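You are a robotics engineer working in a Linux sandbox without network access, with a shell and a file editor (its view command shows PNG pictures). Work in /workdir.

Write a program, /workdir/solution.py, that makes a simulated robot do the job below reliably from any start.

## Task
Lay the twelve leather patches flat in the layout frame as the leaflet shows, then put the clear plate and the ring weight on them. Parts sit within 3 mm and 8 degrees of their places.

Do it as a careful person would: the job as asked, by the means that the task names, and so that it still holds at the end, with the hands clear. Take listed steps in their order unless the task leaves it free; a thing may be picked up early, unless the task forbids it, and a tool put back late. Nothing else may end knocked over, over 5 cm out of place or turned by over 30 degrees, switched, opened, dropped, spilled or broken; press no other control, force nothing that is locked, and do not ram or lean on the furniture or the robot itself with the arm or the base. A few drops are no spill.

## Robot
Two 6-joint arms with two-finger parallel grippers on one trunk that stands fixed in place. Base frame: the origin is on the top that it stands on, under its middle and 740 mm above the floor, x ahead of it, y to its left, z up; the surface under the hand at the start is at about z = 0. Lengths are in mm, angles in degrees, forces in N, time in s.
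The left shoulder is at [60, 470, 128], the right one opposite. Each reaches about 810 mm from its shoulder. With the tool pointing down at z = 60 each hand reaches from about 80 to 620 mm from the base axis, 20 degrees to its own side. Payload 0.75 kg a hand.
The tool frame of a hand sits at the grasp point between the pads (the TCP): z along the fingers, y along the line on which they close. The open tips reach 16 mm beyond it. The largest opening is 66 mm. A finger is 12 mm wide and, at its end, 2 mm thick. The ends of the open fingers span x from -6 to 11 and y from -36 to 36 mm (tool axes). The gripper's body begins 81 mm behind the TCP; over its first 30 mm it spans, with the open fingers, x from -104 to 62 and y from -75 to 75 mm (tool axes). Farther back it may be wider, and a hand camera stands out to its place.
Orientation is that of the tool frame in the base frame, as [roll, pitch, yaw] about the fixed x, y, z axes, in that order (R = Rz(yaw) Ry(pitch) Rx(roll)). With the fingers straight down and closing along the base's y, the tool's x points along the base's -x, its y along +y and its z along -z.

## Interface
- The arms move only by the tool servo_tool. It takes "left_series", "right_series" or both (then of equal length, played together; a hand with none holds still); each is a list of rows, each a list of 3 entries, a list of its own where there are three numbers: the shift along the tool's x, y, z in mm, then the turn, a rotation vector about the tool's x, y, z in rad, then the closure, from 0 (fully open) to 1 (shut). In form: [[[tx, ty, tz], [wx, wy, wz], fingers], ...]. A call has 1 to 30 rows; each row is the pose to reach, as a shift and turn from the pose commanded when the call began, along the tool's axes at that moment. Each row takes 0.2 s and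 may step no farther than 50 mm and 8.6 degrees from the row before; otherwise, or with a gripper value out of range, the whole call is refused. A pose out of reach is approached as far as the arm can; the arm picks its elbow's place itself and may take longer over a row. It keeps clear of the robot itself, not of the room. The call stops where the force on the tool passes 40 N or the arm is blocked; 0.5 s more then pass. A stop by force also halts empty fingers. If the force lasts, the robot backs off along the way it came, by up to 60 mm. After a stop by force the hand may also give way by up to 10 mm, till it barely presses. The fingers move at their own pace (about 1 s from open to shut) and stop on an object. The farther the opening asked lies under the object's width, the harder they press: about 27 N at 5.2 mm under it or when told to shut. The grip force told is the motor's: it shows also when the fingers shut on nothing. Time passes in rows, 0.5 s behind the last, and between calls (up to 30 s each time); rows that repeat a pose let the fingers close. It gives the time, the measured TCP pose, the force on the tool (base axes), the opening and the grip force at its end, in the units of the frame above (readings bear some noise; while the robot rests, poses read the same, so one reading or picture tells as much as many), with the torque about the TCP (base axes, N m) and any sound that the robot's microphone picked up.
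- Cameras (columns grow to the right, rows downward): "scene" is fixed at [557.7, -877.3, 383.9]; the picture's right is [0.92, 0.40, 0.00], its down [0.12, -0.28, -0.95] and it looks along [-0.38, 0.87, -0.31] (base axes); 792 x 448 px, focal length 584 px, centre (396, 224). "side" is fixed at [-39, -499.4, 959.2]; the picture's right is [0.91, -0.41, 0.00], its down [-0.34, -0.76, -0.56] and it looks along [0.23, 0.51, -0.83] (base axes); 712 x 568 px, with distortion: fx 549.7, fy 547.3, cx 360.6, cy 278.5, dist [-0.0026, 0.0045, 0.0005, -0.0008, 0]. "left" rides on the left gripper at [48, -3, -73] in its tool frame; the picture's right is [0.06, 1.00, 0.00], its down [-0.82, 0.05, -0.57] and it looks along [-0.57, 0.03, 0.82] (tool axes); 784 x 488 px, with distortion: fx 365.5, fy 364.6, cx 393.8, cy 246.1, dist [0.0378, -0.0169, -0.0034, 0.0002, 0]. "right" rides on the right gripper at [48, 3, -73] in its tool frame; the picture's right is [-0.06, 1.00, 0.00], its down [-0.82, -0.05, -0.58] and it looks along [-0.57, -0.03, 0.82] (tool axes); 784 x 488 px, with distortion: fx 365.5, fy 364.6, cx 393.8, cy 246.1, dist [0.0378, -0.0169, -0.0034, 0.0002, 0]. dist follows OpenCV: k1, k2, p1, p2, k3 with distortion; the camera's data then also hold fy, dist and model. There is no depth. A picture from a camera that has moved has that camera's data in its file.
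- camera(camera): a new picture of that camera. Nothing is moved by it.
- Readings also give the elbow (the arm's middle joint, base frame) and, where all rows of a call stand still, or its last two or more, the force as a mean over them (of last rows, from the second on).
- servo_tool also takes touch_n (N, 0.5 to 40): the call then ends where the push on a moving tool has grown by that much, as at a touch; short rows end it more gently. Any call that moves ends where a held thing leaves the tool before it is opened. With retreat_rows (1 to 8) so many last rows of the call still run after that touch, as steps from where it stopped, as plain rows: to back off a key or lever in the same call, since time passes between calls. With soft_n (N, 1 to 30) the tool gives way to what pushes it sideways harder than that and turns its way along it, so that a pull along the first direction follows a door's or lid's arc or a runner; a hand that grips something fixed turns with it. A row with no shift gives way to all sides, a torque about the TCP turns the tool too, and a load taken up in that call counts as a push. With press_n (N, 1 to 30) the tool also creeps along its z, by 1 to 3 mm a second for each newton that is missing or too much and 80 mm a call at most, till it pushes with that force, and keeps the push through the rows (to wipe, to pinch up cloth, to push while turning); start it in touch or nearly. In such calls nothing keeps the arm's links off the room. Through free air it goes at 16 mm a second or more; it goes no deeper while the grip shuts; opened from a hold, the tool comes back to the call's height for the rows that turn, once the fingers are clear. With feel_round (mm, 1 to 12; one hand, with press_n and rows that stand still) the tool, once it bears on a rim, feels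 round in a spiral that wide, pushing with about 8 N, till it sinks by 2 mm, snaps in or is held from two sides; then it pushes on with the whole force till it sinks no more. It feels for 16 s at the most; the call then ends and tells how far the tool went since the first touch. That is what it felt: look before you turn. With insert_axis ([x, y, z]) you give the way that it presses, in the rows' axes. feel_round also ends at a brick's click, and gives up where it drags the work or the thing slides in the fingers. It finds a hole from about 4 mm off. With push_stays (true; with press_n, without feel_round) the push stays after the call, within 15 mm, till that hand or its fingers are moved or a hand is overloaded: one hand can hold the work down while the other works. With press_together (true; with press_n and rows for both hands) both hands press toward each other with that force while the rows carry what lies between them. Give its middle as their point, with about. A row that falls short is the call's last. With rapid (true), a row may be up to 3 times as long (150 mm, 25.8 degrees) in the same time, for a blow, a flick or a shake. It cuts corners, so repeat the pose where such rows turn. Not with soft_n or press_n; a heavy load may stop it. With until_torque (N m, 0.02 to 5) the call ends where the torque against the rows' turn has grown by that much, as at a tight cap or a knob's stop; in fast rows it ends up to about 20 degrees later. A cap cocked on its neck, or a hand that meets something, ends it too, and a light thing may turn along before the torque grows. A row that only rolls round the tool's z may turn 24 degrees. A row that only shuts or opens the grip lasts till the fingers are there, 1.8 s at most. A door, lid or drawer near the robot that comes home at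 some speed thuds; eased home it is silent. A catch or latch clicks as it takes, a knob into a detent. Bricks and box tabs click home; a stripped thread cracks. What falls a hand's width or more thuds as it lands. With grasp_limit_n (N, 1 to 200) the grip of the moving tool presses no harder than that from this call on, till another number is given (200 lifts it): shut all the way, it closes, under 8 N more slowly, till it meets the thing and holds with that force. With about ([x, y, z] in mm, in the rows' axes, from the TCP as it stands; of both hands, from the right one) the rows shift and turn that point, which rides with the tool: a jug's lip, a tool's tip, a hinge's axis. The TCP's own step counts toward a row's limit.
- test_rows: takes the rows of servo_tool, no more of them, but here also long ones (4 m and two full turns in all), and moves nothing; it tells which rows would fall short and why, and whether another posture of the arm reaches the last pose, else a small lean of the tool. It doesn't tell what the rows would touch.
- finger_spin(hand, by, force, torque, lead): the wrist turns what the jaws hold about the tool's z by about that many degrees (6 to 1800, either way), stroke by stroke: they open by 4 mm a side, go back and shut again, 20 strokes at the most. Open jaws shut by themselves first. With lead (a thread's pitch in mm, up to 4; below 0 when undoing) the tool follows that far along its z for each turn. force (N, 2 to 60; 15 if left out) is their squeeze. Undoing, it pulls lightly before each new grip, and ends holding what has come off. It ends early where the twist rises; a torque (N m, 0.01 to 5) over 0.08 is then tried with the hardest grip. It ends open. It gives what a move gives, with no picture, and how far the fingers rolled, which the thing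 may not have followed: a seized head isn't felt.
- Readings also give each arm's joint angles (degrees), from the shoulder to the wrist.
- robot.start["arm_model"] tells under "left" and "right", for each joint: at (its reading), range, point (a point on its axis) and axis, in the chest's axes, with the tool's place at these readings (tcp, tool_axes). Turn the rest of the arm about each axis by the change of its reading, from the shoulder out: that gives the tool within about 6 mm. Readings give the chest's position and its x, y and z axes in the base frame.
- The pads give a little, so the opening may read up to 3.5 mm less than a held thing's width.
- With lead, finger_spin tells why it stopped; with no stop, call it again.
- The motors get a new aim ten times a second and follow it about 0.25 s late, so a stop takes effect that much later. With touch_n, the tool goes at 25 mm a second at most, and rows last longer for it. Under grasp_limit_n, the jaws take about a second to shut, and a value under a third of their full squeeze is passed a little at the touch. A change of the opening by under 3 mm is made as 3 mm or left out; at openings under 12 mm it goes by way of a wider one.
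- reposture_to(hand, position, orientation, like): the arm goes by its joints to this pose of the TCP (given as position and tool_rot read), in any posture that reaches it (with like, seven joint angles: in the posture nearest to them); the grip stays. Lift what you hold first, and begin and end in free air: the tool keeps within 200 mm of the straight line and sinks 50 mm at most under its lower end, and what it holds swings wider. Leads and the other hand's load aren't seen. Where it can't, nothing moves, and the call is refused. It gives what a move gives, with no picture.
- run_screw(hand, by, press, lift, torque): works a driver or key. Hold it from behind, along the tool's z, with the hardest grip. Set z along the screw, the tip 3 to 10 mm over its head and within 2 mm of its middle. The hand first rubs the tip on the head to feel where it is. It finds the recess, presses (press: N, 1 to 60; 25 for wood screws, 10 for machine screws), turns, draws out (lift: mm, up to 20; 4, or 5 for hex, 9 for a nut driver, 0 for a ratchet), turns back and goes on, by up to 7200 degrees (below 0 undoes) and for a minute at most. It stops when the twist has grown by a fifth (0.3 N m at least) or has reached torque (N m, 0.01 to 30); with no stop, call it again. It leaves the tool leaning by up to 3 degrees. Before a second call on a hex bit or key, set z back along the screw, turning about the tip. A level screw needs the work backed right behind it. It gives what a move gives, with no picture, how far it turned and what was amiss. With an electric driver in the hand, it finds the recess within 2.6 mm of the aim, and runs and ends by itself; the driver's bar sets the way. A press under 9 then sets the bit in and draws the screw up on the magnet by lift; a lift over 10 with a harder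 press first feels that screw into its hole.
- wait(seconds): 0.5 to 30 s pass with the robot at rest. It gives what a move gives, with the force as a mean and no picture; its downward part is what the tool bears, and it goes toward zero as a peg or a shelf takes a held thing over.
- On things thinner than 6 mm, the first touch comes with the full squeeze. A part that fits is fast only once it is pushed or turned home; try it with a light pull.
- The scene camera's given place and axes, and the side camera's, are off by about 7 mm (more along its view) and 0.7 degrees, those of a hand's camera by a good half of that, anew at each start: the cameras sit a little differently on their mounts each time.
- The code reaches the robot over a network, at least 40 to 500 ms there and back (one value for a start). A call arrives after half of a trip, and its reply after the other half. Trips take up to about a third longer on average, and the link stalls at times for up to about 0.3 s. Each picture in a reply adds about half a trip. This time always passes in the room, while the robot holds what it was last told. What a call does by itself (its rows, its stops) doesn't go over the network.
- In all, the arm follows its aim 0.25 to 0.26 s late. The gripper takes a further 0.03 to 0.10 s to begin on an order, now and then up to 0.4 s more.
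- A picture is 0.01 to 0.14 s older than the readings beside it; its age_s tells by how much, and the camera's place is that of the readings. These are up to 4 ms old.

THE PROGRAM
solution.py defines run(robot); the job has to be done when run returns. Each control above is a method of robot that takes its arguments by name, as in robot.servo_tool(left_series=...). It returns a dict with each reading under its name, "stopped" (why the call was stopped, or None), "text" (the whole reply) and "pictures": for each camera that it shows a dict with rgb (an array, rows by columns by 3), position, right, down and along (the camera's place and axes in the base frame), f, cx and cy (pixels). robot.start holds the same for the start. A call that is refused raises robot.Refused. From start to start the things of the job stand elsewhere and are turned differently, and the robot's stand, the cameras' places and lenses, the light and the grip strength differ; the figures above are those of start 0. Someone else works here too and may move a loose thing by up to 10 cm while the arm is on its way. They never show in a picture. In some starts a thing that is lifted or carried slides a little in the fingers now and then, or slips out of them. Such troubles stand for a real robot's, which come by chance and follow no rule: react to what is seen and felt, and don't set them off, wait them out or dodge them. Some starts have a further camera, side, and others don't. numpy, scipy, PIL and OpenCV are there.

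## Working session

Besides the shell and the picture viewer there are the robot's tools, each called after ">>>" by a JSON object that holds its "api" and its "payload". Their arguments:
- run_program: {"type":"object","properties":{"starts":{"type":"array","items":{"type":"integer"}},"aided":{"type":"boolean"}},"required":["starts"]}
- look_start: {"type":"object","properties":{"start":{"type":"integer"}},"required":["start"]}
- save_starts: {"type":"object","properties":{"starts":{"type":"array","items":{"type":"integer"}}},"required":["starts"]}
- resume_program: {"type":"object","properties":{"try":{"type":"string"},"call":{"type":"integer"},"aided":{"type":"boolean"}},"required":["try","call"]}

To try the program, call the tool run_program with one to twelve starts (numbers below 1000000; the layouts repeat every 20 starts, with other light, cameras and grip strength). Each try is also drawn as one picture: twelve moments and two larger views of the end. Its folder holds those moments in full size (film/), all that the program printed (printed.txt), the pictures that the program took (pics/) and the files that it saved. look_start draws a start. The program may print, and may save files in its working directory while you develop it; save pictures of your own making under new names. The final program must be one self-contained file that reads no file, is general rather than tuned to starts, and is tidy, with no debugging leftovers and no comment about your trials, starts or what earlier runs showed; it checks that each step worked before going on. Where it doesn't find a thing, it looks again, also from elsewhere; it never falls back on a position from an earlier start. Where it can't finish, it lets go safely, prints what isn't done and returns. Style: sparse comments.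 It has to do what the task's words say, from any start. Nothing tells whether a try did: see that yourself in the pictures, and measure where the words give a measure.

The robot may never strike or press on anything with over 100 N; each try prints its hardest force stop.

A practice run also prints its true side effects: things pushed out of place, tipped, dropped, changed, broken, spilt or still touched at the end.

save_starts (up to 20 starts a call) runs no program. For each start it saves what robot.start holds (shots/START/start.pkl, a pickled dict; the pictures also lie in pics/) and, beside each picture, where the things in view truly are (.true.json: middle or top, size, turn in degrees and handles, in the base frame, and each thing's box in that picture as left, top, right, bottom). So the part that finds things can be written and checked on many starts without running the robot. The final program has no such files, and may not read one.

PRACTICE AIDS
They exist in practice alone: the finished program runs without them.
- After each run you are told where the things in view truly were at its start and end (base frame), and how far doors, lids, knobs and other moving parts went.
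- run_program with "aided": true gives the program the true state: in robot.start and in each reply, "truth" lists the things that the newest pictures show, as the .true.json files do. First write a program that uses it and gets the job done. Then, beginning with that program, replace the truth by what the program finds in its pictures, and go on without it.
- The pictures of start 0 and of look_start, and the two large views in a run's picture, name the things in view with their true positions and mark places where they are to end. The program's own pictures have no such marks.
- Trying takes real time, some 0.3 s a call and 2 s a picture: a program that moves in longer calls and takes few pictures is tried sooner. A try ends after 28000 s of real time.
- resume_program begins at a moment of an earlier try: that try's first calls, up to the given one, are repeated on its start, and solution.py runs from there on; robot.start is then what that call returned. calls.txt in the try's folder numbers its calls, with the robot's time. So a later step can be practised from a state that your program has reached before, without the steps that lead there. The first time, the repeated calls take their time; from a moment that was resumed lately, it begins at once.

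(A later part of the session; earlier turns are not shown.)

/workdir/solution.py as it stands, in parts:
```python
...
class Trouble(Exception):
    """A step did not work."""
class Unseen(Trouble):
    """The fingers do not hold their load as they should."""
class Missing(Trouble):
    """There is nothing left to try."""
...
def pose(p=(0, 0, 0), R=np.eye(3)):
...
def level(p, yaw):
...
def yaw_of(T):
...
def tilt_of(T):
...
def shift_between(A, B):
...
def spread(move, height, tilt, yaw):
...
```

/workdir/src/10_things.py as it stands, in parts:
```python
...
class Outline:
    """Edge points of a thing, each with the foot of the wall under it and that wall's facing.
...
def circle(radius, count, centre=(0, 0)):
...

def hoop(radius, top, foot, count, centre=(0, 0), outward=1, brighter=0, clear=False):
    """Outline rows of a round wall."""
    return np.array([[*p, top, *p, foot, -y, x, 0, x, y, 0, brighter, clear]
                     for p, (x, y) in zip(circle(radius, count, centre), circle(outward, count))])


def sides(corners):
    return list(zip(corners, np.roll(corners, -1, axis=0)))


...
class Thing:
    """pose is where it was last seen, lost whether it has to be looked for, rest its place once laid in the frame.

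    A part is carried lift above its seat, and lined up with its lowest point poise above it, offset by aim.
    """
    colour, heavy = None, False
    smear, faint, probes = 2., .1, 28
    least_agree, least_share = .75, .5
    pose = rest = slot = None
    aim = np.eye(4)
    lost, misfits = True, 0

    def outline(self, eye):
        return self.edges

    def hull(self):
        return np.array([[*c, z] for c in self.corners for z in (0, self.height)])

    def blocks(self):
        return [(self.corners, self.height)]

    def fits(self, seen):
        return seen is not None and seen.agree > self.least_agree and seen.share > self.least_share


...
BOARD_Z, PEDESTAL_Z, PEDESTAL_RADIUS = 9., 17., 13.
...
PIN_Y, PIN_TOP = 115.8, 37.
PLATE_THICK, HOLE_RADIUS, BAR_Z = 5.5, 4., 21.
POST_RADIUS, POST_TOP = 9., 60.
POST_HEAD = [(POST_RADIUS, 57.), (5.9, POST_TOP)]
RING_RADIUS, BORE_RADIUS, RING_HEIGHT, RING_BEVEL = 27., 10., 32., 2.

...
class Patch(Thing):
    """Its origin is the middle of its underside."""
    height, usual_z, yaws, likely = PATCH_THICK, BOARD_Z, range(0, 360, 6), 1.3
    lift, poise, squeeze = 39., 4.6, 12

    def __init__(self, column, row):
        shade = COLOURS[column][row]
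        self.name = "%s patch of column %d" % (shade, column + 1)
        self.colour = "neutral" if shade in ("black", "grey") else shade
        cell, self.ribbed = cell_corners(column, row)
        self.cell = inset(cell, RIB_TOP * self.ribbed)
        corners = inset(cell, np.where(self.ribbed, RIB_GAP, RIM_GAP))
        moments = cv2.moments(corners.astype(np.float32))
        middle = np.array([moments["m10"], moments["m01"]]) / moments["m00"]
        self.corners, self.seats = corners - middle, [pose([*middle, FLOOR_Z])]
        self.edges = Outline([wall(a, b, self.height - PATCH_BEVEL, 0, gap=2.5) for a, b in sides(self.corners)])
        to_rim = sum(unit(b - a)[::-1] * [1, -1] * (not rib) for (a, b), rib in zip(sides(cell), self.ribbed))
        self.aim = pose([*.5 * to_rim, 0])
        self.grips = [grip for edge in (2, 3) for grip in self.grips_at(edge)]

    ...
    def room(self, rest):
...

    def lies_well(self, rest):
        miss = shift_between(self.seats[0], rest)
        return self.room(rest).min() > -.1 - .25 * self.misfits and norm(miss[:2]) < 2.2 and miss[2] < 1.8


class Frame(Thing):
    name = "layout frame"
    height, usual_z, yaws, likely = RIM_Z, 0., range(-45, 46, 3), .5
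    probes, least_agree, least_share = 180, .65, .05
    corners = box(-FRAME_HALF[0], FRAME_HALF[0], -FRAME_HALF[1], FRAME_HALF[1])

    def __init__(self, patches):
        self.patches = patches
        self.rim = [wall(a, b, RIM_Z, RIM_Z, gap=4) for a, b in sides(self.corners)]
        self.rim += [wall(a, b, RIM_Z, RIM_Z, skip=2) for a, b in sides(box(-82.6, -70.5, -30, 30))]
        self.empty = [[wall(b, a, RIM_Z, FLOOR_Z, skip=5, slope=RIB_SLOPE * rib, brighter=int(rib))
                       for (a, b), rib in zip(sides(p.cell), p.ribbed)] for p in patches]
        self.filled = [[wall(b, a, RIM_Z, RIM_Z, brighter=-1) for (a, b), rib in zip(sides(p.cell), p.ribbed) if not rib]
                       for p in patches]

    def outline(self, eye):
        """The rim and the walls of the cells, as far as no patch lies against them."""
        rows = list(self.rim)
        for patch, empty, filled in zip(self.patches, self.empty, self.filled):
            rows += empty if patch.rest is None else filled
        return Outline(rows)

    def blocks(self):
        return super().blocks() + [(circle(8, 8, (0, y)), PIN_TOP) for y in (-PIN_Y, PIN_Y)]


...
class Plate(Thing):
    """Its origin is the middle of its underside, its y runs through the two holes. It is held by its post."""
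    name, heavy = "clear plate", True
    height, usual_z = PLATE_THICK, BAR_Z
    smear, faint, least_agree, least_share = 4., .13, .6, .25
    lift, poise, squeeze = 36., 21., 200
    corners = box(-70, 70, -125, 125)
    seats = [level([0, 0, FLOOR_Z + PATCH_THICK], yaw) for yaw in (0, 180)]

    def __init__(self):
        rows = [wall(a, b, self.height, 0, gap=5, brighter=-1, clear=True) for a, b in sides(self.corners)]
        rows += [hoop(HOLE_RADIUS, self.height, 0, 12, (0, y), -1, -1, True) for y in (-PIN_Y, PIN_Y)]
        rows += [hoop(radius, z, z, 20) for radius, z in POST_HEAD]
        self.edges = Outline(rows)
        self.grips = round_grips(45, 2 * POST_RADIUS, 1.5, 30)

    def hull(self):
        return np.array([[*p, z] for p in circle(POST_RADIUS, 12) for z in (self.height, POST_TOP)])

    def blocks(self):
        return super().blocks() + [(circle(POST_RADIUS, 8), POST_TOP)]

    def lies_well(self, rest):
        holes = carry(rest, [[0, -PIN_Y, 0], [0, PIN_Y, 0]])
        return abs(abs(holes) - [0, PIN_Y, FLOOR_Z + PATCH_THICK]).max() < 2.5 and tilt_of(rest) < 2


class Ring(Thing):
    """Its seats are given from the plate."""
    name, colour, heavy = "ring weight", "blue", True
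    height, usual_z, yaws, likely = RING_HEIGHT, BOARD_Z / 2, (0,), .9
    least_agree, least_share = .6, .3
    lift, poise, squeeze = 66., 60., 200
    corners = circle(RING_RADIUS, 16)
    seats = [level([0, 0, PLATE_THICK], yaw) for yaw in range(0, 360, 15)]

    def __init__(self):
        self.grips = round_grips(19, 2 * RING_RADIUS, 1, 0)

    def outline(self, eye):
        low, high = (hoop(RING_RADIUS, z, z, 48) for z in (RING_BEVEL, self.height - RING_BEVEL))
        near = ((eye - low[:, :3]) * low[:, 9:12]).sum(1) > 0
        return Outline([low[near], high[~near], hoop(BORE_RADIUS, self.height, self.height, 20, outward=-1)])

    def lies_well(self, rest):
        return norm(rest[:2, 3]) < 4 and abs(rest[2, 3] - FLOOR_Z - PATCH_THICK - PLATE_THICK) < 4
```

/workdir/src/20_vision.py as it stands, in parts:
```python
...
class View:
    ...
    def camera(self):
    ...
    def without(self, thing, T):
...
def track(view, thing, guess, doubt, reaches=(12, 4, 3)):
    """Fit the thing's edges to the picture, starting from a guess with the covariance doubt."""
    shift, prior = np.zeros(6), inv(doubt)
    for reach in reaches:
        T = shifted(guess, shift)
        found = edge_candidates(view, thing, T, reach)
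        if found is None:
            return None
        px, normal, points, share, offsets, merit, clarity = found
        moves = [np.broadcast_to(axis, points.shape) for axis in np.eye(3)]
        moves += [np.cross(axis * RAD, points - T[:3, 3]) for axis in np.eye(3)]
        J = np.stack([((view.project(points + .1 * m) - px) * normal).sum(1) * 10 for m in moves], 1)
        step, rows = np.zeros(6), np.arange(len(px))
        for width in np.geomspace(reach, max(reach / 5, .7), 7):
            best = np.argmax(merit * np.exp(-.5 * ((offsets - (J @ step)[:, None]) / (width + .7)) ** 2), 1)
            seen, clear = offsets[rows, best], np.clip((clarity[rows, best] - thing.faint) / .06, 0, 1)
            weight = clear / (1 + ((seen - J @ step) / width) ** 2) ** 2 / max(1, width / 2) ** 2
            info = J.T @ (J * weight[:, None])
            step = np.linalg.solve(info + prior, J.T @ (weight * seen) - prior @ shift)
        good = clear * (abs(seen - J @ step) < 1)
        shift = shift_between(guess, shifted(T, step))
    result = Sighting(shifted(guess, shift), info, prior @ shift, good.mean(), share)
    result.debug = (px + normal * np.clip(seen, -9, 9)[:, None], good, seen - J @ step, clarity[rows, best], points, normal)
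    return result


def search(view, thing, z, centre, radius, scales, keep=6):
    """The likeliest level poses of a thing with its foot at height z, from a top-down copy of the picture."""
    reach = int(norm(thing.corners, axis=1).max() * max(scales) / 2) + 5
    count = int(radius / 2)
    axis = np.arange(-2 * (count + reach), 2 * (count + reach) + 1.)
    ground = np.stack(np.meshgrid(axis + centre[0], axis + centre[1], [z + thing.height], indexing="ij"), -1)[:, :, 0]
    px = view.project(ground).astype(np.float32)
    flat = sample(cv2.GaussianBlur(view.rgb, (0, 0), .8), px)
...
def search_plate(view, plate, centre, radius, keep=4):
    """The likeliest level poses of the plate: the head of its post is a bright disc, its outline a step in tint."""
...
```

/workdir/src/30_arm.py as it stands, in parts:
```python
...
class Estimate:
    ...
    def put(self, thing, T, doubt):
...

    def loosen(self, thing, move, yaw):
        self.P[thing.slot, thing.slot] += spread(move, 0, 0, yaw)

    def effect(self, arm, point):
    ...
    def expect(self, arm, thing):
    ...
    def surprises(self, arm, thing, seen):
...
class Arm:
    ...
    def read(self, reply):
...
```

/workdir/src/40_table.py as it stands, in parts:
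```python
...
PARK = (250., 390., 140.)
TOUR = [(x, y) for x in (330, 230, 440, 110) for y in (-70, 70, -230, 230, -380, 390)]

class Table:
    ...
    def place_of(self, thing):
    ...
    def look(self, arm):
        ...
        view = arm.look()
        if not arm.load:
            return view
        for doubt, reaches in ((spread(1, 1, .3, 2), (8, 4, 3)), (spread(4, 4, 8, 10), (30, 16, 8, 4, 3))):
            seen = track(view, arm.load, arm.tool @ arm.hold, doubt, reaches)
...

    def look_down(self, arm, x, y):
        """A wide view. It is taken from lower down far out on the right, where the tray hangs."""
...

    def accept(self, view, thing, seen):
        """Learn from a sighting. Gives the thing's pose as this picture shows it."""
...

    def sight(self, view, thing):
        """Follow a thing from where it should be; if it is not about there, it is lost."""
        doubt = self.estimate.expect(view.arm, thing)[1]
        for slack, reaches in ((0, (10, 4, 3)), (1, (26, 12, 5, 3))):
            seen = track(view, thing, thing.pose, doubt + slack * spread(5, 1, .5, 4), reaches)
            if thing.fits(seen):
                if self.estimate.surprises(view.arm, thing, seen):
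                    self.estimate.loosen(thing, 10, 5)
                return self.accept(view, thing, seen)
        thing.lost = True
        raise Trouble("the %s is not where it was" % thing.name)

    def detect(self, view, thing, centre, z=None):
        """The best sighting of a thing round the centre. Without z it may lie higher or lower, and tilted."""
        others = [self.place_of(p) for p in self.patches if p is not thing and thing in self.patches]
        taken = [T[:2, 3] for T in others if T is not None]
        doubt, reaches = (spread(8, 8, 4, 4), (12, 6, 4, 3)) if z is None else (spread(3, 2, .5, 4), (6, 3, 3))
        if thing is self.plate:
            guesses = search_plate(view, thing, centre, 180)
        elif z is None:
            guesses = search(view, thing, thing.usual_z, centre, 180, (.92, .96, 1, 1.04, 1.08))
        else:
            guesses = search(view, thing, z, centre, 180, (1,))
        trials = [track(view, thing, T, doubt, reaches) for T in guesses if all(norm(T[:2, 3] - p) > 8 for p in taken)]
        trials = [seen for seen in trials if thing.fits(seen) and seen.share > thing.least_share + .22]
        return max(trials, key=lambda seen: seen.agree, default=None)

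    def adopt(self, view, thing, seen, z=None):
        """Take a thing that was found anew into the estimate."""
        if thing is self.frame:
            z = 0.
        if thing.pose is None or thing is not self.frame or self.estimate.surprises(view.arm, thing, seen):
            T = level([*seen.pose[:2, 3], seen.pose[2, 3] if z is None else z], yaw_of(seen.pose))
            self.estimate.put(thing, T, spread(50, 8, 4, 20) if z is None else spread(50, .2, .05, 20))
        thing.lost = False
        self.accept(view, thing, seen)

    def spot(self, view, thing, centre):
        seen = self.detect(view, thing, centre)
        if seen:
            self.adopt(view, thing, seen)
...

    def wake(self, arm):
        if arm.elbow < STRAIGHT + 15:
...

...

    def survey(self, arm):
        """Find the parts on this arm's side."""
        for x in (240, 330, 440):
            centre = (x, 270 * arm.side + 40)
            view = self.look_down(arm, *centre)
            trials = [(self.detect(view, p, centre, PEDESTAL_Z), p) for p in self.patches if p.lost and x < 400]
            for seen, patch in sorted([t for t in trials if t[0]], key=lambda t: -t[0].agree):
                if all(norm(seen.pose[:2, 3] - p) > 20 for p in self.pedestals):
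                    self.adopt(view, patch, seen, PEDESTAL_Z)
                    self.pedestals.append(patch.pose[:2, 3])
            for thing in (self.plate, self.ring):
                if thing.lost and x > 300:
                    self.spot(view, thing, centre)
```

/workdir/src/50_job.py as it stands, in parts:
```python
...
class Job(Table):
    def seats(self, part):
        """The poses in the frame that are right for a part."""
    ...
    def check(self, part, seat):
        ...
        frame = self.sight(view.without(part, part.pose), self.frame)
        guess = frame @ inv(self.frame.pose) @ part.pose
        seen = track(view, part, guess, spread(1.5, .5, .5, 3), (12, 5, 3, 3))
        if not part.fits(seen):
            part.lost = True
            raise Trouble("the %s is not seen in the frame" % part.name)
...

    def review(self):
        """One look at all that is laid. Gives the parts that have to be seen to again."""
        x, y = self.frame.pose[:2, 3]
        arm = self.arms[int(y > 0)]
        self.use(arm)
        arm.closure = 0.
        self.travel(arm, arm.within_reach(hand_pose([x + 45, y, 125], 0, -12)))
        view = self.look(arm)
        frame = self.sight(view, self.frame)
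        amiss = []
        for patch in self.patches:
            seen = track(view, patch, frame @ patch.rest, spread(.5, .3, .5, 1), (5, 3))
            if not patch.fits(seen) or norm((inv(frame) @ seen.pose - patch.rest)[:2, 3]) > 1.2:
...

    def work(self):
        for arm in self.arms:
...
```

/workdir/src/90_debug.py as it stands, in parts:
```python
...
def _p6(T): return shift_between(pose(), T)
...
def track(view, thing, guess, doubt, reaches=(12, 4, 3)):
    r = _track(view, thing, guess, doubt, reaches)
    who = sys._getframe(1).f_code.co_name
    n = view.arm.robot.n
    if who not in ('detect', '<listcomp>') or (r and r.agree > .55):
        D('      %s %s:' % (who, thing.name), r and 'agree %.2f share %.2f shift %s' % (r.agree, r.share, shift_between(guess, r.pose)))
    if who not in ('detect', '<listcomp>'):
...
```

```bash
cd /workdir && python3 - <<'E'
p='src/20_vision.py'; s=open(p).read()
s=s.replace("""        good = clear * (abs(seen - J @ step) < 1)
""","""        good = clear * (abs(seen - J @ step) < np.maximum(1, .4 * view.focal[0] / norm(points - view.camera[:3, 3], axis=1)))
""")
s=s.replace('''def search(view, thing, z,''','''def best_fit(view, thing, guess, *trials):
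    """Track with ever looser doubts and wider reaches, till the picture bears the thing out well."""
    best = None
    for doubt, reaches in trials:
        seen = track(view, thing, guess, doubt, reaches)
        if thing.fits(seen) and (best is None or seen.agree > best.agree + .1):
            best = seen
        if best and best.agree > .82:
            break
    return best


def search(view, thing, z,''')
open(p,'w').write(s)

p='src/10_things.py'; s=open(p).read()
s=s.replace("""        rows += [hoop(HOLE_RADIUS, self.height, 0, 12, (0, y), -1, -1, True) for y in (-PIN_Y, PIN_Y)]
        rows += [hoop(radius, z, z, 20) for radius, z in POST_HEAD]
        self.edges = Outline(rows)""","""        self.edges = Outline(rows + [hoop(radius, z) for radius, z in POST_HEAD])""")
a=s.index("def hoop("); b=s.index("def sides(")
s=s[:a]+'''def hoop(radius, z, count=20, outward=1):
    """Outline rows of a round edge."""
    return np.array([[*p, z, *p, z, -y, x, 0, x, y, 0, 0, 0] for p, (x, y) in zip(circle(radius, count), circle(outward, count))])


'''+s[b:]
s=s.replace("PLATE_THICK, HOLE_RADIUS, BAR_Z = 5.5, 4., 21.","PLATE_THICK, BAR_Z = 5.5, 21.")
s=s.replace("= 27., 10., 32., 2.","= 27., 10.1, 32., 2.")
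a=s.index("        low, high = (hoop(RING"); b=s.index("    def lies_well(self, rest):\n        return norm(rest")
s=s[:a]+'''        """The bore, and the far half of the rim."""
        rim = hoop(RING_RADIUS, self.height - RING_BEVEL, 48)
        return Outline([rim[((eye - rim[:, :3]) * rim[:, 9:12]).sum(1) < 0], hoop(BORE_RADIUS, self.height, outward=-1)])

'''+s[b:]
s=s.replace("""        return self.room(rest).min() > -.1 - .25 * self.misfits and norm(miss[:2]) < 2.2 and miss[2] < 1.8
""","""        return self.room(rest).min() > -.55 and norm(miss[:2]) < 2.2
""")
s=s.replace("""        miss = shift_between(self.seats[0], rest)
        return self.room(rest).min() > -.55 and norm(miss[:2]) < 2.2""","""        return self.room(rest).min() > -.55 and norm((rest - self.seats[0])[:2, 3]) < 2.2""")
s=s.replace("self.aim = pose([*.5 * to_rim, 0])","self.aim = pose([*.3 * to_rim, 0])")
s=s.replace("    least_agree, least_share = .75, .5\n","    least_agree, least_share = .65, .5\n")
s=s.replace("probes, least_agree, least_share = 180, .65, .05","probes, least_share = 180, .05")
s=s.replace("smear, faint, least_agree, least_share = 4., .13, .6, .25","smear, faint, least_share = 4., .13, .25")
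s=s.replace("    least_agree, least_share = .6, .3\n","    least_share = .3\n")
s=s.replace("""    smear, faint, probes = 2., .1, 28
    least_agree, least_share = .65, .5
""","""    smear, faint, probes, least_share = 2., .1, 28, .5
""").replace("seen.agree > self.least_agree","seen.agree > .62")
open(p,'w').write(s)

p='src/30_arm.py'; s=open(p).read()
s=s.replace("""    def loosen(self, thing, move, yaw):
        self.P[thing.slot, thing.slot] += spread(move, 0, 0, yaw)
""","""    def loosen(self, thing, doubt):
        self.P[thing.slot, thing.slot] += doubt
""")
open(p,'w').write(s)

p='src/40_table.py'; s=open(p).read()
s=s.replace("TOUR = [(x, y) for x in (330, 230, 440, 110) for y in (-70, 70, -230, 230, -380, 390)]",
"TOUR = [(x, y) for y in (-60, -220, 300, 100, -370, 420) for x in (440, 360, 290, 220, 130)]")
a=s.index("        for doubt, reaches in ((spread(1, 1, .3, 2)"); b=s.index("    def look_down(")
s=s[:a]+'''        seen = best_fit(view, arm.load, arm.tool @ arm.hold, (spread(1, 1, .3, 2), (8, 4, 3)), (spread(4, 4, 8, 10), WIDE))
        if not seen:
            raise Unseen("the %s is not seen in the hand" % arm.load.name)
        arm.hold = inv(arm.tool) @ seen.pose
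        return view.without(arm.load, seen.pose)

'''+s[b:]
s=s.replace("PARK = ","NARROW, WIDE = (10, 4, 3), (28, 14, 6, 4, 3)\nPARK = ").replace("(spread(1, 1, .3, 2), (8, 4, 3))","(spread(1, 1, .3, 2), NARROW)")
a=s.index("    def sight("); b=s.index("    def wake(")
s=s[:a]+'''    def sight(self, view, thing):
        """Follow a thing from where it should be; if it is not about there, it is lost."""
        doubt, moved = self.estimate.expect(view.arm, thing)[1], spread(6, 0, 0, 4)
        upset = moved if thing is self.frame else spread(6, 5, 6, 4)
        seen = best_fit(view, thing, thing.pose, (doubt, NARROW), (doubt + moved, WIDE), (doubt + upset, WIDE))
        if not seen:
            thing.lost = True
            raise Trouble("the %s is not where it was" % thing.name)
        if self.estimate.surprises(view.arm, thing, seen):
            self.estimate.loosen(thing, upset)
        return self.accept(view, thing, seen)

    def detect(self, view, thing, centre, z=None, taken=()):
        """The best sighting of a thing round the centre. Without z it may lie higher or lower, and tilted."""
        doubt, reaches = (spread(8, 8, 4, 4), (12, 6, 4, 3)) if z is None else (spread(3, 2, .5, 4), (6, 3, 3))
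        if thing is self.plate:
            guesses = search_plate(view, thing, centre, 180)
        elif z is None:
            guesses = search(view, thing, thing.usual_z, centre, 180, (.92, .96, 1, 1.04, 1.08))
        else:
            guesses = search(view, thing, z, centre, 180, (1,))
        trials = [track(view, thing, T, doubt, reaches) for T in guesses if all(norm(T[:2, 3] - p) > 10 for p in taken)]
        trials = [seen for seen in trials if seen and seen.agree > thing.sure and seen.share > thing.least_share + .15]
        return max(trials, key=lambda seen: seen.agree - tilt_of(seen.pose) / 100, default=None)

    def adopt(self, view, thing, seen, z=None):
        """Take a thing that was found anew into the estimate."""
        if thing.pose is None or thing is not self.frame or self.estimate.surprises(view.arm, thing, seen):
            T = level([*seen.pose[:2, 3], seen.pose[2, 3] if z is None else z], yaw_of(seen.pose))
            self.estimate.put(thing, T, spread(50, 8, 4, 20) if z is None else spread(50, .2, .05, 20))
        thing.lost = False
        self.accept(view, thing, seen)
        if z is None:
            self.estimate.loosen(thing, spread(1, 2, 2, 1))

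    def spot(self, view, thing, centre):
        """Look for a thing anywhere but where other patches are known to lie."""
        others = [self.place_of(p) for p in self.patches if p is not thing and thing in self.patches]
        seen = self.detect(view, thing, centre, taken=[T[:2, 3] for T in others if T is not None])
        if seen:
            self.adopt(view, thing, seen, 0. if thing is self.frame else None)
        return bool(seen)

    def scan(self, view, centre):
        """Tell which patch is on each pedestal in view: the one whose shape matches best."""
        loose = [p for p in self.patches if p.rest is None and all(arm.load is not p for arm in self.arms)]
        places = [self.place_of(p)[:2, 3] for p in self.patches if p.rest is not None]
        trials = [(self.detect(view, p, centre, PEDESTAL_Z), p) for p in loose]
        for seen, patch in sorted([t for t in trials if t[0]], key=lambda t: -t[0].agree):
            here = seen.pose[:2, 3]
            if seen.agree > .88 and all(norm(here - p) > 20 for p in places):
                places.append(here)
                if patch.lost or norm(here - patch.pose[:2, 3]) > 20:
                    self.adopt(view, patch, seen, PEDESTAL_Z)
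                    self.pedestals.append(patch.pose[:2, 3])

    def find(self, thing):
        """Look for a thing round its last place, then all over the table."""
        nearby = [] if thing.pose is None else thing.pose[:2, 3] + [[20, 0], [90, 0], [-50, 0], [20, 90], [20, -90]]
        for x, y in [*nearby, *TOUR]:
            view = self.look_down(self.arms[int(y > 0)], max(x, 110), y)
            if thing in self.patches and abs(y) > 120:
                self.scan(view, (x, y))
            if not thing.lost or self.spot(view, thing, (x, y)):
                return
        raise Missing("the %s is not to be found" % thing.name)

'''+s[b:]
a=s.index("    def survey(")
s=s[:a]+'''    def survey(self, arm):
        """Find the parts on this arm's side."""
        y, known = 300 * arm.side + 35, len(self.pedestals)
        for x in (230, 290, 350, 440):
            view = self.look_down(arm, x, y)
            if len(self.pedestals) < known + len(self.patches) / 2:
                self.scan(view, (x, y))
            for thing in (self.plate, self.ring):
                if thing.lost and x > 300:
                    self.spot(view, thing, (x, y))


'''
open(p,'w').write(s)

p='src/10_things.py'; s=open(p).read()
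s=s.replace("smear, faint, probes, least_share = 2., .1, 28, .5","smear, faint, probes, least_share, sure = 2., .1, 28, .5, .7")
s=s.replace("    lift, poise, squeeze = 39., 4.6, 12\n","    lift, poise, squeeze, sure = 39., 4.4, 12, .82\n")
open(p,'w').write(s)

p='src/50_job.py'; s=open(p).read()
s=s.replace("""        guess = frame @ inv(self.frame.pose) @ part.pose
        seen = track(view, part, guess, spread(1.5, .5, .5, 3), (12, 5, 3, 3))
        if not part.fits(seen):
""","""        guess = inv(self.frame.pose) @ part.pose
        guess = frame @ level([*guess[:2, 3], seat[2, 3]], yaw_of(guess))
        seen = best_fit(view, part, guess, (spread(1.5, .2, .2, 3), NARROW), (spread(2, 2, 3, 3), NARROW))
        if not seen:
""")
a=s.index("    def review("); b=s.index("    def work(")
s=s[:a]+'''    def review(self):
        """Look over the laid patches. Gives those that are not seen where they were."""
        x, y = self.frame.pose[:2, 3]
        arm, amiss = self.arms[int(y > 0)], self.patches
        for ahead in (-35, 35):
            view = self.look_down(arm, x + ahead, y)
            frame = self.sight(view, self.frame)
            seen = {p: best_fit(view, p, frame @ p.rest, (spread(.5, .3, .5, 1), (5, 3))) for p in amiss}
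            amiss = [p for p in amiss if not seen[p] or norm((inv(frame) @ seen[p].pose - p.rest)[:2, 3]) > 1.2]
        return amiss

'''+s[b:]
open(p,'w').write(s)

p='src/90_debug.py'; s=open(p).read()
s=s.replace("who = sys._getframe(1).f_code.co_name","who = sys._getframe(1).f_code.co_name\n    if who == 'best_fit': who = sys._getframe(2).f_code.co_name")
s=s.replace("""(r.agree, r.share, shift_between(guess, r.pose)))""","""(r.agree, r.share, shift_between(guess, r.pose) if who not in ('detect', '<listcomp>') else _p6(r.pose).round()))""")
s=s.replace("(r and r.agree > .55)","(r and r.agree > .7)")
open(p,'w').write(s)
E
grep -n "least_agree" src/*.py; ./mk.sh; python3 -c "exec(open('solution.py').read())"; python3 --version
```

```text
Python 3.13.15
```

>>> {"api": "run_program", "payload": {"starts": [101,102,103,106]}}

```text
start 101: the program ran to its end; ended at 797 s after 823 calls; force stops 0; side effects: pw plate is still touched; picture: runs/023_start101/film.png
truly, at the start (base frame, mm): layout frame middle [336.0, 46.0, 19.0], turned -88.0 degrees; leather patch middle [257.0, -241.0, 19.0], turned -81.0 degrees; leather patch middle [255.0, 263.0, 19.0], turned -101.0 degrees; leather patch middle [328.0, -240.0, 19.0], turned -84.0 degrees; leather patch middle [332.0, 353.0, 19.0], turned -95.0 degrees; leather patch middle [326.0, -153.0, 19.0], turned -75.0 degrees; leather patch middle [251.0, 438.0, 19.0], turned -98.0 degrees; leather patch middle [334.0, -324.0, 19.0], turned -85.0 degrees; leather patch middle [333.0, 268.0, 19.0], turned -78.0 degrees; leather patch middle [326.0, 439.0, 19.0], turned -103.0 degrees; leather patch middle [255.0, -155.0, 19.0], turned -82.0 degrees; leather patch middle [255.0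, -326.0, 19.0], turned -93.0 degrees; leather patch middle [251.0, 353.0, 19.0], turned -79.0 degrees; pressing plate middle [454.0, 355.0, 51.0], turned -89.0 degrees; ring weight middle [122.0, -6.0, 16.0], turned 85.0 degrees; patch board middle [372.0, -239.0, 9.0], turned -89.0 degrees
truly, at the end (base frame, mm): layout frame middle [336.0, 48.0, 19.0], turned -88.0 degrees; leather patch middle [290.0, 124.0, 18.0], turned -89.0 degrees; leather patch middle [332.0, 126.0, 18.0], turned -89.0 degrees; leather patch middle [377.0, 129.0, 18.0], turned -89.0 degrees; leather patch middle [296.0, 74.0, 18.0], turned -88.0 degrees; leather patch middle [339.0, 74.0, 18.0], turned -88.0 degrees; leather patch middle [382.0, 76.0, 18.0], turned -88.0 degrees; leather patch middle [290.0, 19.0, 18.0], turned -89.0 degrees; leather patch middle [330.0, 20.0, 18.0], turned -89.0 degrees; leather patch middle [375.0, 22.0, 18.0], turned -88.0 degrees; leather patch middle [295.0, -33.0, 18.0], turned -89.0 degrees; leather patch middle [340.0, -30.0, 18.0], turned -88.0 degrees; leather patch middle [382.0, -29.0, 18.0], turned -89.0 degrees; pressing plate middle [335.0, 46.0, 89.0], turned -89.0 degrees; ring weight middle [122.0, -6.0, 16.0], turned 85.0 degrees; patch board middle [372.0, -239.0, 9.0], turned -89.0 degrees
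again: the grey patch of column 2 does not line up
again: the grey patch of column 2 does not line up
again: the grey patch of column 2 does not line up
again: the grey patch of column 2 does not line up
again: the clear plate is not seen in the hand
again: the clear plate is not seen in the hand
again: the clear plate is not seen in the hand
again: the clear plate is not seen in the hand
again: the clear plate is not seen in the hand
again: the clear plate is not seen in the hand
again: the clear plate is not seen in the hand
again: the clear plate is not seen in the hand
again: the clear plate is not seen in the hand
again: the clear plate is not seen in the hand
again: the clear plate is not seen in the hand
again: the clear plate is not seen in the hand
again: the clear plate is not seen in the hand
again: the clear plate is not seen in the hand
again: the clear plate is not seen in the hand
again: the clear plate is not seen in the hand
again: the clear plate is not seen in the hand
again: the clear plate is not seen in the hand
again: the clear plate is not seen in the hand
again: the clear plate is not seen in the hand
again: the clear plate is not seen in the hand
again: the clear plate is not seen in the hand
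again: the clear plate is not seen in the hand
again: the clear plate is not seen in the hand
again: the clear plate is not seen in the hand
again: the clear plate is not seen in the hand
again: the clear plate is not seen in the hand
again: the clear plate is not seen in the hand
again: the clear plate is not seen in the hand
stopped: the clear plate could not be laid
not done: clear plate, ring weight
cpu 32 s, nudges 1

start 102: the program ran to its end; ended at 942 s after 674 calls; force stops 0; side effects: pw plate is still touched; picture: runs/023_start102/film.png
truly, at the start (base frame, mm): layout frame middle [287.0, 13.0, 19.0], turned -99.0 degrees; leather patch middle [249.0, -285.0, 19.0], turned -85.0 degrees; leather patch middle [240.0, 233.0, 19.0], turned -106.0 degrees; leather patch middle [320.0, -290.0, 19.0], turned -88.0 degrees; leather patch middle [324.0, 315.0, 19.0], turned -100.0 degrees; leather patch middle [324.0, -202.0, 19.0], turned -79.0 degrees; leather patch middle [250.0, 407.0, 19.0], turned -103.0 degrees; leather patch middle [320.0, -374.0, 19.0], turned -89.0 degrees; leather patch middle [318.0, 231.0, 19.0], turned -83.0 degrees; leather patch middle [326.0, 402.0, 19.0], turned -108.0 degrees; leather patch middle [252.0, -200.0, 19.0], turned -86.0 degrees; leather patch middle [241.0, -371.0, 19.0], turned -97.0 degrees; leather patch middle [244.0, 323.0, 19.0], turned -84.0 degrees; pressing plate middle [446.0, 308.0, 51.0], turned -94.0 degrees; ring weight middle [451.0, -86.0, 16.0], turned -177.0 degrees; patch board middle [364.0, 313.0, 11.0], turned -94.0 degrees
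truly, at the end (base frame, mm): layout frame middle [287.0, 13.0, 19.0], turned -99.0 degrees; leather patch middle [255.0, 95.0, 18.0], turned -100.0 degrees; leather patch middle [298.0, 91.0, 18.0], turned -99.0 degrees; leather patch middle [342.0, 86.0, 18.0], turned -99.0 degrees; leather patch middle [252.0, 45.0, 18.0], turned -99.0 degrees; leather patch middle [295.0, 38.0, 18.0], turned -98.0 degrees; leather patch middle [338.0, 33.0, 18.0], turned -98.0 degrees; leather patch middle [238.0, -6.0, 18.0], turned -99.0 degrees; leather patch middle [278.0, -13.0, 18.0], turned -100.0 degrees; leather patch middle [320.0, -20.0, 18.0], turned -99.0 degrees; leather patch middle [233.0, -59.0, 18.0], turned -98.0 degrees; leather patch middle [277.0, -65.0, 18.0], turned -99.0 degrees; leather patch middle [320.0, -70.0, 18.0], turned -98.0 degrees; pressing plate middle [287.0, 16.0, 88.0], turned -99.0 degrees; ring weight middle [451.0, -86.0, 16.0], turned -177.0 degrees; patch board middle [364.0, -291.0, 9.0], turned -93.0 degrees
again: the grey patch of column 1 is not where it was
again: the grey patch of column 1 is not seen in the hand
again: the grey patch of column 1 does not line up
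again: the grey patch of column 1 does not line up
again: the left hand met something on its way down
again: the clear plate is not seen in the hand
again: the clear plate is not seen in the hand
again: the clear plate is not seen in the hand
again: the clear plate is not seen in the hand
again: the clear plate is not seen in the hand
again: the clear plate is not seen in the hand
again: the clear plate is not seen in the hand
again: the clear plate is not seen in the hand
again: the clear plate is not seen in the hand
again: the clear plate is not seen in the hand
again: the clear plate is not seen in the hand
again: the clear plate is not seen in the hand
again: the clear plate is not seen in the hand
again: the clear plate is not seen in the hand
again: the clear plate is not seen in the hand
again: the clear plate is not seen in the hand
again: the clear plate is not seen in the hand
again: the clear plate is not seen in the hand
again: the clear plate is not seen in the hand
again: the clear plate is not seen in the hand
again: the clear plate is not seen in the hand
again: the clear plate is not seen in the hand
again: the clear plate is not seen in the hand
again: the clear plate is not seen in the hand
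again: the clear plate is not seen in the hand
again: the clear plate is not seen in the hand
again: the clear plate is not seen in the hand
again: the clear plate is not seen in the hand
again: the clear plate is not seen in the hand
stopped: the clear plate could not be laid
not done: clear plate, ring weight
cpu 75 s, nudges 0

start 103: the program ran to its end; ended at 596 s after 504 calls; force stops 0; side effects: pw plate is still touched; picture: runs/023_start103/film.png
truly, at the start (base frame, mm): layout frame middle [338.0, 63.0, 19.0], turned -102.0 degrees; leather patch middle [242.0, -235.0, 19.0], turned -86.0 degrees; leather patch middle [250.0, 281.0, 19.0], turned -102.0 degrees; leather patch middle [312.0, -242.0, 19.0], turned -89.0 degrees; leather patch middle [329.0, 369.0, 19.0], turned -96.0 degrees; leather patch middle [319.0, -154.0, 19.0], turned -80.0 degrees; leather patch middle [249.0, 455.0, 19.0], turned -99.0 degrees; leather patch middle [310.0, -326.0, 19.0], turned -90.0 degrees; leather patch middle [328.0, 284.0, 19.0], turned -79.0 degrees; leather patch middle [325.0, 455.0, 19.0], turned -104.0 degrees; leather patch middle [248.0, -150.0, 19.0], turned -87.0 degrees; leather patch middle [232.0, -321.0, 19.0], turned -98.0 degrees; leather patch middle [248.0, 371.0, 19.0], turned -80.0 degrees; pressing plate middle [451.0, 369.0, 51.0], turned -90.0 degrees; ring weight middle [483.0, -185.0, 25.0], turned 143.0 degrees; patch board middle [369.0, 369.0, 11.0], turned -90.0 degrees
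truly, at the end (base frame, mm): layout frame middle [339.0, 65.0, 19.0], turned -102.0 degrees; leather patch middle [311.0, 149.0, 18.0], turned -103.0 degrees; leather patch middle [354.0, 141.0, 18.0], turned -102.0 degrees; leather patch middle [397.0, 136.0, 18.0], turned -103.0 degrees; leather patch middle [306.0, 100.0, 18.0], turned -102.0 degrees; leather patch middle [348.0, 90.0, 18.0], turned -101.0 degrees; leather patch middle [389.0, 81.0, 18.0], turned -102.0 degrees; leather patch middle [287.0, 49.0, 18.0], turned -102.0 degrees; leather patch middle [328.0, 40.0, 18.0], turned -102.0 degrees; leather patch middle [370.0, 31.0, 18.0], turned -101.0 degrees; leather patch middle [281.0, -5.0, 18.0], turned -101.0 degrees; leather patch middle [324.0, -11.0, 18.0], turned -101.0 degrees; leather patch middle [367.0, -20.0, 18.0], turned -103.0 degrees; pressing plate middle [340.0, 66.0, 86.0], turned -102.0 degrees; ring weight middle [483.0, -185.0, 25.0], turned 143.0 degrees; patch board middle [356.0, -245.0, 9.0], turned -94.0 degrees
again: the brown patch of column 1 lies elsewhere than it seemed
again: the brown patch of column 1 is not where it was
again: right arm: stopped in row 3 (right hand): the held thing left the tool; the commanded pose is now the measured one
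again: the black patch of column 4 lies elsewhere than it seemed
again: the clear plate is not seen in the hand
again: the clear plate is not seen in the hand
again: the clear plate is not seen in the hand
again: the clear plate is not seen in the hand
again: the clear plate is not seen in the hand
again: the clear plate is not seen in the hand
again: the clear plate is not seen in the hand
again: the clear plate is not seen in the hand
again: the clear plate is not seen in the hand
again: the clear plate is not seen in the hand
again: the clear plate is not seen in the hand
again: the clear plate is not seen in the hand
again: the clear plate is not seen in the hand
again: the clear plate is not seen in the hand
again: the clear plate is not seen in the hand
again: the clear plate is not seen in the hand
again: the clear plate is not seen in the hand
again: the clear plate is not seen in the hand
again: the clear plate is not seen in the hand
again: the clear plate is not seen in the hand
again: the clear plate is not seen in the hand
again: the clear plate is not seen in the hand
again: the clear plate is not seen in the hand
again: the clear plate is not seen in the hand
again: the clear plate is not seen in the hand
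again: the clear plate is not seen in the hand
again: the clear plate is not seen in the hand
again: the clear plate is not seen in the hand
again: the clear plate is not seen in the hand
stopped: the clear plate could not be laid
not done: clear plate, ring weight
cpu 32 s, nudges 1

start 106: the program ran to its end; ended at 840 s after 825 calls; force stops 0; side effects: none; picture: runs/023_start106/film.png
truly, at the start (base frame, mm): layout frame middle [240.0, 54.0, 19.0], turned -95.0 degrees; leather patch middle [188.0, -255.0, 19.0], turned -77.0 degrees; leather patch middle [201.0, 261.0, 19.0], turned -103.0 degrees; leather patch middle [259.0, -251.0, 19.0], turned -80.0 degrees; leather patch middle [281.0, 348.0, 19.0], turned -97.0 degrees; leather patch middle [252.0, -163.0, 19.0], turned -71.0 degrees; leather patch middle [203.0, 436.0, 19.0], turned -100.0 degrees; leather patch middle [270.0, -334.0, 19.0], turned -81.0 degrees; leather patch middle [278.0, 264.0, 19.0], turned -80.0 degrees; leather patch middle [278.0, 435.0, 19.0], turned -105.0 degrees; leather patch middle [181.0, -170.0, 19.0], turned -78.0 degrees; leather patch middle [192.0, -341.0, 19.0], turned -89.0 degrees; leather patch middle [200.0, 352.0, 19.0], turned -81.0 degrees; pressing plate middle [403.0, 346.0, 51.0], turned -91.0 degrees; ring weight middle [342.0, -158.0, 25.0], turned -21.0 degrees; patch board middle [303.0, -247.0, 9.0], turned -85.0 degrees
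truly, at the end (base frame, mm): layout frame middle [240.0, 54.0, 19.0], turned -95.0 degrees; leather patch middle [202.0, 134.0, 18.0], turned -95.0 degrees; leather patch middle [245.0, 134.0, 18.0], turned -95.0 degrees; leather patch middle [290.0, 130.0, 18.0], turned -96.0 degrees; leather patch middle [203.0, 83.0, 18.0], turned -94.0 degrees; leather patch middle [247.0, 79.0, 18.0], turned -95.0 degrees; leather patch middle [203.0, 436.0, 19.0], turned -100.0 degrees; leather patch middle [270.0, -334.0, 19.0], turned -81.0 degrees; leather patch middle [278.0, 264.0, 19.0], turned -80.0 degrees; leather patch middle [278.0, 435.0, 19.0], turned -105.0 degrees; leather patch middle [181.0, -171.0, 19.0], turned -78.0 degrees; leather patch middle [192.0, -341.0, 19.0], turned -89.0 degrees; leather patch middle [200.0, 352.0, 19.0], turned -81.0 degrees; pressing plate middle [403.0, 346.0, 51.0], turned -91.0 degrees; ring weight middle [342.0, -158.0, 25.0], turned -21.0 degrees; patch board middle [321.0, 348.0, 11.0], turned -91.0 degrees
again: the hand does not come to rest at the grey patch of column 2
again: the hand does not come to rest at the grey patch of column 2
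again: the hand does not come to rest at the grey patch of column 2
again: the hand does not come to rest at the grey patch of column 2
again: the hand does not come to rest at the grey patch of column 2
again: the hand does not come to rest at the grey patch of column 2
again: the hand does not come to rest at the grey patch of column 2
again: the hand does not come to rest at the grey patch of column 2
again: the hand does not come to rest at the grey patch of column 2
again: the hand does not come to rest at the grey patch of column 2
again: the hand does not come to rest at the grey patch of column 2
again: the hand does not come to rest at the grey patch of column 2
again: the hand does not come to rest at the grey patch of column 2
again: the hand does not come to rest at the grey patch of column 2
again: the hand does not come to rest at the grey patch of column 2
again: the hand does not come to rest at the grey patch of column 2
again: the hand does not come to rest at the grey patch of column 2
again: the hand does not come to rest at the grey patch of column 2
again: the hand does not come to rest at the grey patch of column 2
again: the hand does not come to rest at the grey patch of column 2
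again: the hand does not come to rest at the grey patch of column 2
again: the hand does not come to rest at the grey patch of column 2
again: the hand does not come to rest at the grey patch of column 2
again: the hand does not come to rest at the grey patch of column 2
again: the hand does not come to rest at the grey patch of column 2
again: the hand does not come to rest at the grey patch of column 2
again: the hand does not come to rest at the grey patch of column 2
again: the grey patch of column 2 is not where it was
again: the grey patch of column 2 is not where it was
stopped: the grey patch of column 2 could not be laid
not done: grey patch of column 2, brown patch of column 3, red patch of column 3, black patch of column 3, black patch of column 4, grey patch of column 4, red patch of column 4, clear plate, ring weight
cpu 28 s, nudges 0
```

```bash
cd /workdir; for s in 101 102 103; do grep -m1 -B12 -A6 "plate is not seen in the hand" runs/023_start$s/dbg.txt | cut -c1-150; echo; done; grep -m1 -B12 -A12 "does not come to rest" runs/023_start106/dbg.txt | cut -c1-150
```

```text
      settle True 1 [ 1.38 -0.8   0.03  0.29 -1.12 -0.01]
      [pic 732 left]
      sight clear plate: agree 0.96 share 0.42 shift [-0.06 -0.09  0.11  0.04  0.02 -0.  ]
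      -> clear plate [452.11 360.03  20.75  -0.06   0.27   1.33] seen-est [-0.02 -0.04  0.05  0.02  0.   -0.  ]
      settle True 0 [ 1.43 -0.83  0.69  0.05  0.15  0.09]
      descend 1 [-0.53  0.26  0.58  0.06  0.05  0.09]
      grip 0 -> 17.0
STEP clear plate call 736 t 732.4
  deliver left
      [pic 738 left]
      look clear plate: agree 1.00 share 0.24 shift [-1.49  0.8  -0.4  -0.1   0.34 -0.03]
      look clear plate: agree 1.00 share 0.24 shift [-1.63  0.81 -0.32 -0.1   0.44 -0.15]
!! again: the clear plate is not seen in the hand
  let_go left
  set_down left
STEP clear plate call 739 t 736.7
  deliver left
      [pic 741 left]
      look clear plate: agree 0.98 share 0.24 shift [-1.55  0.79 -0.38 -0.1   0.38 -0.02]

      settle True 0 [ 0.33  1.08  0.44 -0.04 -0.2   0.22]
      [pic 583 left]
      sight clear plate: agree 0.94 share 0.40 shift [-0.07 -0.09  0.01 -0.01  0.04 -0.08]
      -> clear plate [446.14 304.48  19.63   0.41  -0.75 176.  ] seen-est [-0.02 -0.04  0.01 -0.    0.01 -0.01]
      settle True 0 [ 0.94 -0.62 -0.28 -0.03 -0.04  0.16]
      descend 1 [ 0.2  -0.81  0.17 -0.04  0.15 -0.1 ]
      grip 0 -> 17.3
STEP clear plate call 587 t 853.8
  deliver left
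      [pic 589 left]
      look clear plate: agree 0.98 share 0.23 shift [0.49 0.2  1.59 0.45 0.18 0.24]
      look clear plate: agree 0.98 share 0.22 shift [ 0.38  0.24  1.68  0.49  0.24 -0.  ]
!! again: the clear plate is not seen in the hand
  let_go left
  set_down left
STEP clear plate call 590 t 859.2
  deliver left
      [pic 592 left]
      look clear plate: agree 1.00 share 0.23 shift [0.47 0.14 1.61 0.39 0.19 0.38]

      settle True 2 [-1.85  0.87  0.9   0.08 -0.25  0.22]
      [pic 413 left]
      sight clear plate: agree 0.90 share 0.39 shift [-0.13 -0.07  0.01 -0.    0.17  0.07]
      -> clear plate [439.25 377.54  19.56   0.1    0.33   0.8 ] seen-est [-0.01 -0.03  0.01 -0.    0.04  0.01]
      settle True 0 [ 0.63 -1.09 -0.39 -0.35 -0.45 -0.24]
      descend 1 [ 0.42 -0.41  0.93 -0.23 -0.45  0.06]
      grip 0 -> 17.6
STEP clear plate call 417 t 523.9
  deliver left
      [pic 419 left]
      look clear plate: agree 0.93 share 0.24 shift [ 0.37 -0.15  1.07  0.27  0.16  0.47]
      look clear plate: agree 0.96 share 0.24 shift [ 0.29 -0.12  1.15  0.3   0.19  0.5 ]
!! again: the clear plate is not seen in the hand
  let_go left
  set_down left
STEP clear plate call 420 t 528.5
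  deliver left
      [pic 422 left]
      look clear plate: agree 0.93 share 0.24 shift [ 0.38 -0.29  1.01  0.14  0.18  0.44]

      [pic 193 left]
      sight layout frame: agree 0.87 share 0.32 shift [-0.44 -0.06  0.08  0.02  0.02 -0.06]
      -> layout frame [242.91  51.97   0.4    0.05  -0.15  -5.3 ] seen-est [-0.2  -0.02  0.06  0.02  0.   -0.03]
      check black patch of column 2: agree 0.89 share 1.00 shift [-0.    0.16 -0.09  0.02  0.07 -0.27]
    REST black patch of column 2 True [-0.02  0.15 -0.09  0.02  0.07 -0.27] 0.96 
STEP grey patch of column 2 call 193 t 230.2
  fetch grey patch of column 2
    plan left cost 18 width 34.5 play 14 tilt 0 yaw -82 at [207.98 434.6   16.99  -0.    -0.   -10.41]
      [pic 195 left]
      sight grey patch of column 2: agree 1.00 share 0.70 shift [ 1.87  0.8   0.46  0.08 -0.13 -0.1 ]
      -> grey patch of column 2 [208.8  434.79  17.     0.    -0.   -10.53] seen-est [ 0.27  0.14  0.08  0.01 -0.   -0.01]
      settle False 20 [  0.41  18.42 -23.75   0.06   0.1   -1.65]
!! again: the hand does not come to rest at the grey patch of column 2
STEP grey patch of column 2 call 216 t 252.3
  fetch grey patch of column 2
    plan left cost 20 width 34.5 play 14 tilt 0 yaw 98 at [208.8  434.79  17.     0.    -0.   -10.53]
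      [pic 219 left]
      sight grey patch of column 2: agree 1.00 share 1.00 shift [ 1.51 -0.48  0.05 -0.06 -0.11  0.01]
      -> grey patch of column 2 [209.53 434.53  17.01  -0.    -0.   -10.56] seen-est [ 0.28 -0.11 -0.03 -0.01  0.    0.  ]
      settle False 20 [  1.9   20.32 -28.3   -0.06  -0.01  -2.03]
!! again: the hand does not come to rest at the grey patch of column 2
STEP grey patch of column 2 call 240 t 278.3
  fetch grey patch of column 2
    plan left cost 32 width 61.2 play 5 tilt 0 yaw 6 at [209.53 434.53  17.01  -0.    -0.   -10.56]
      [pic 242 left]
```

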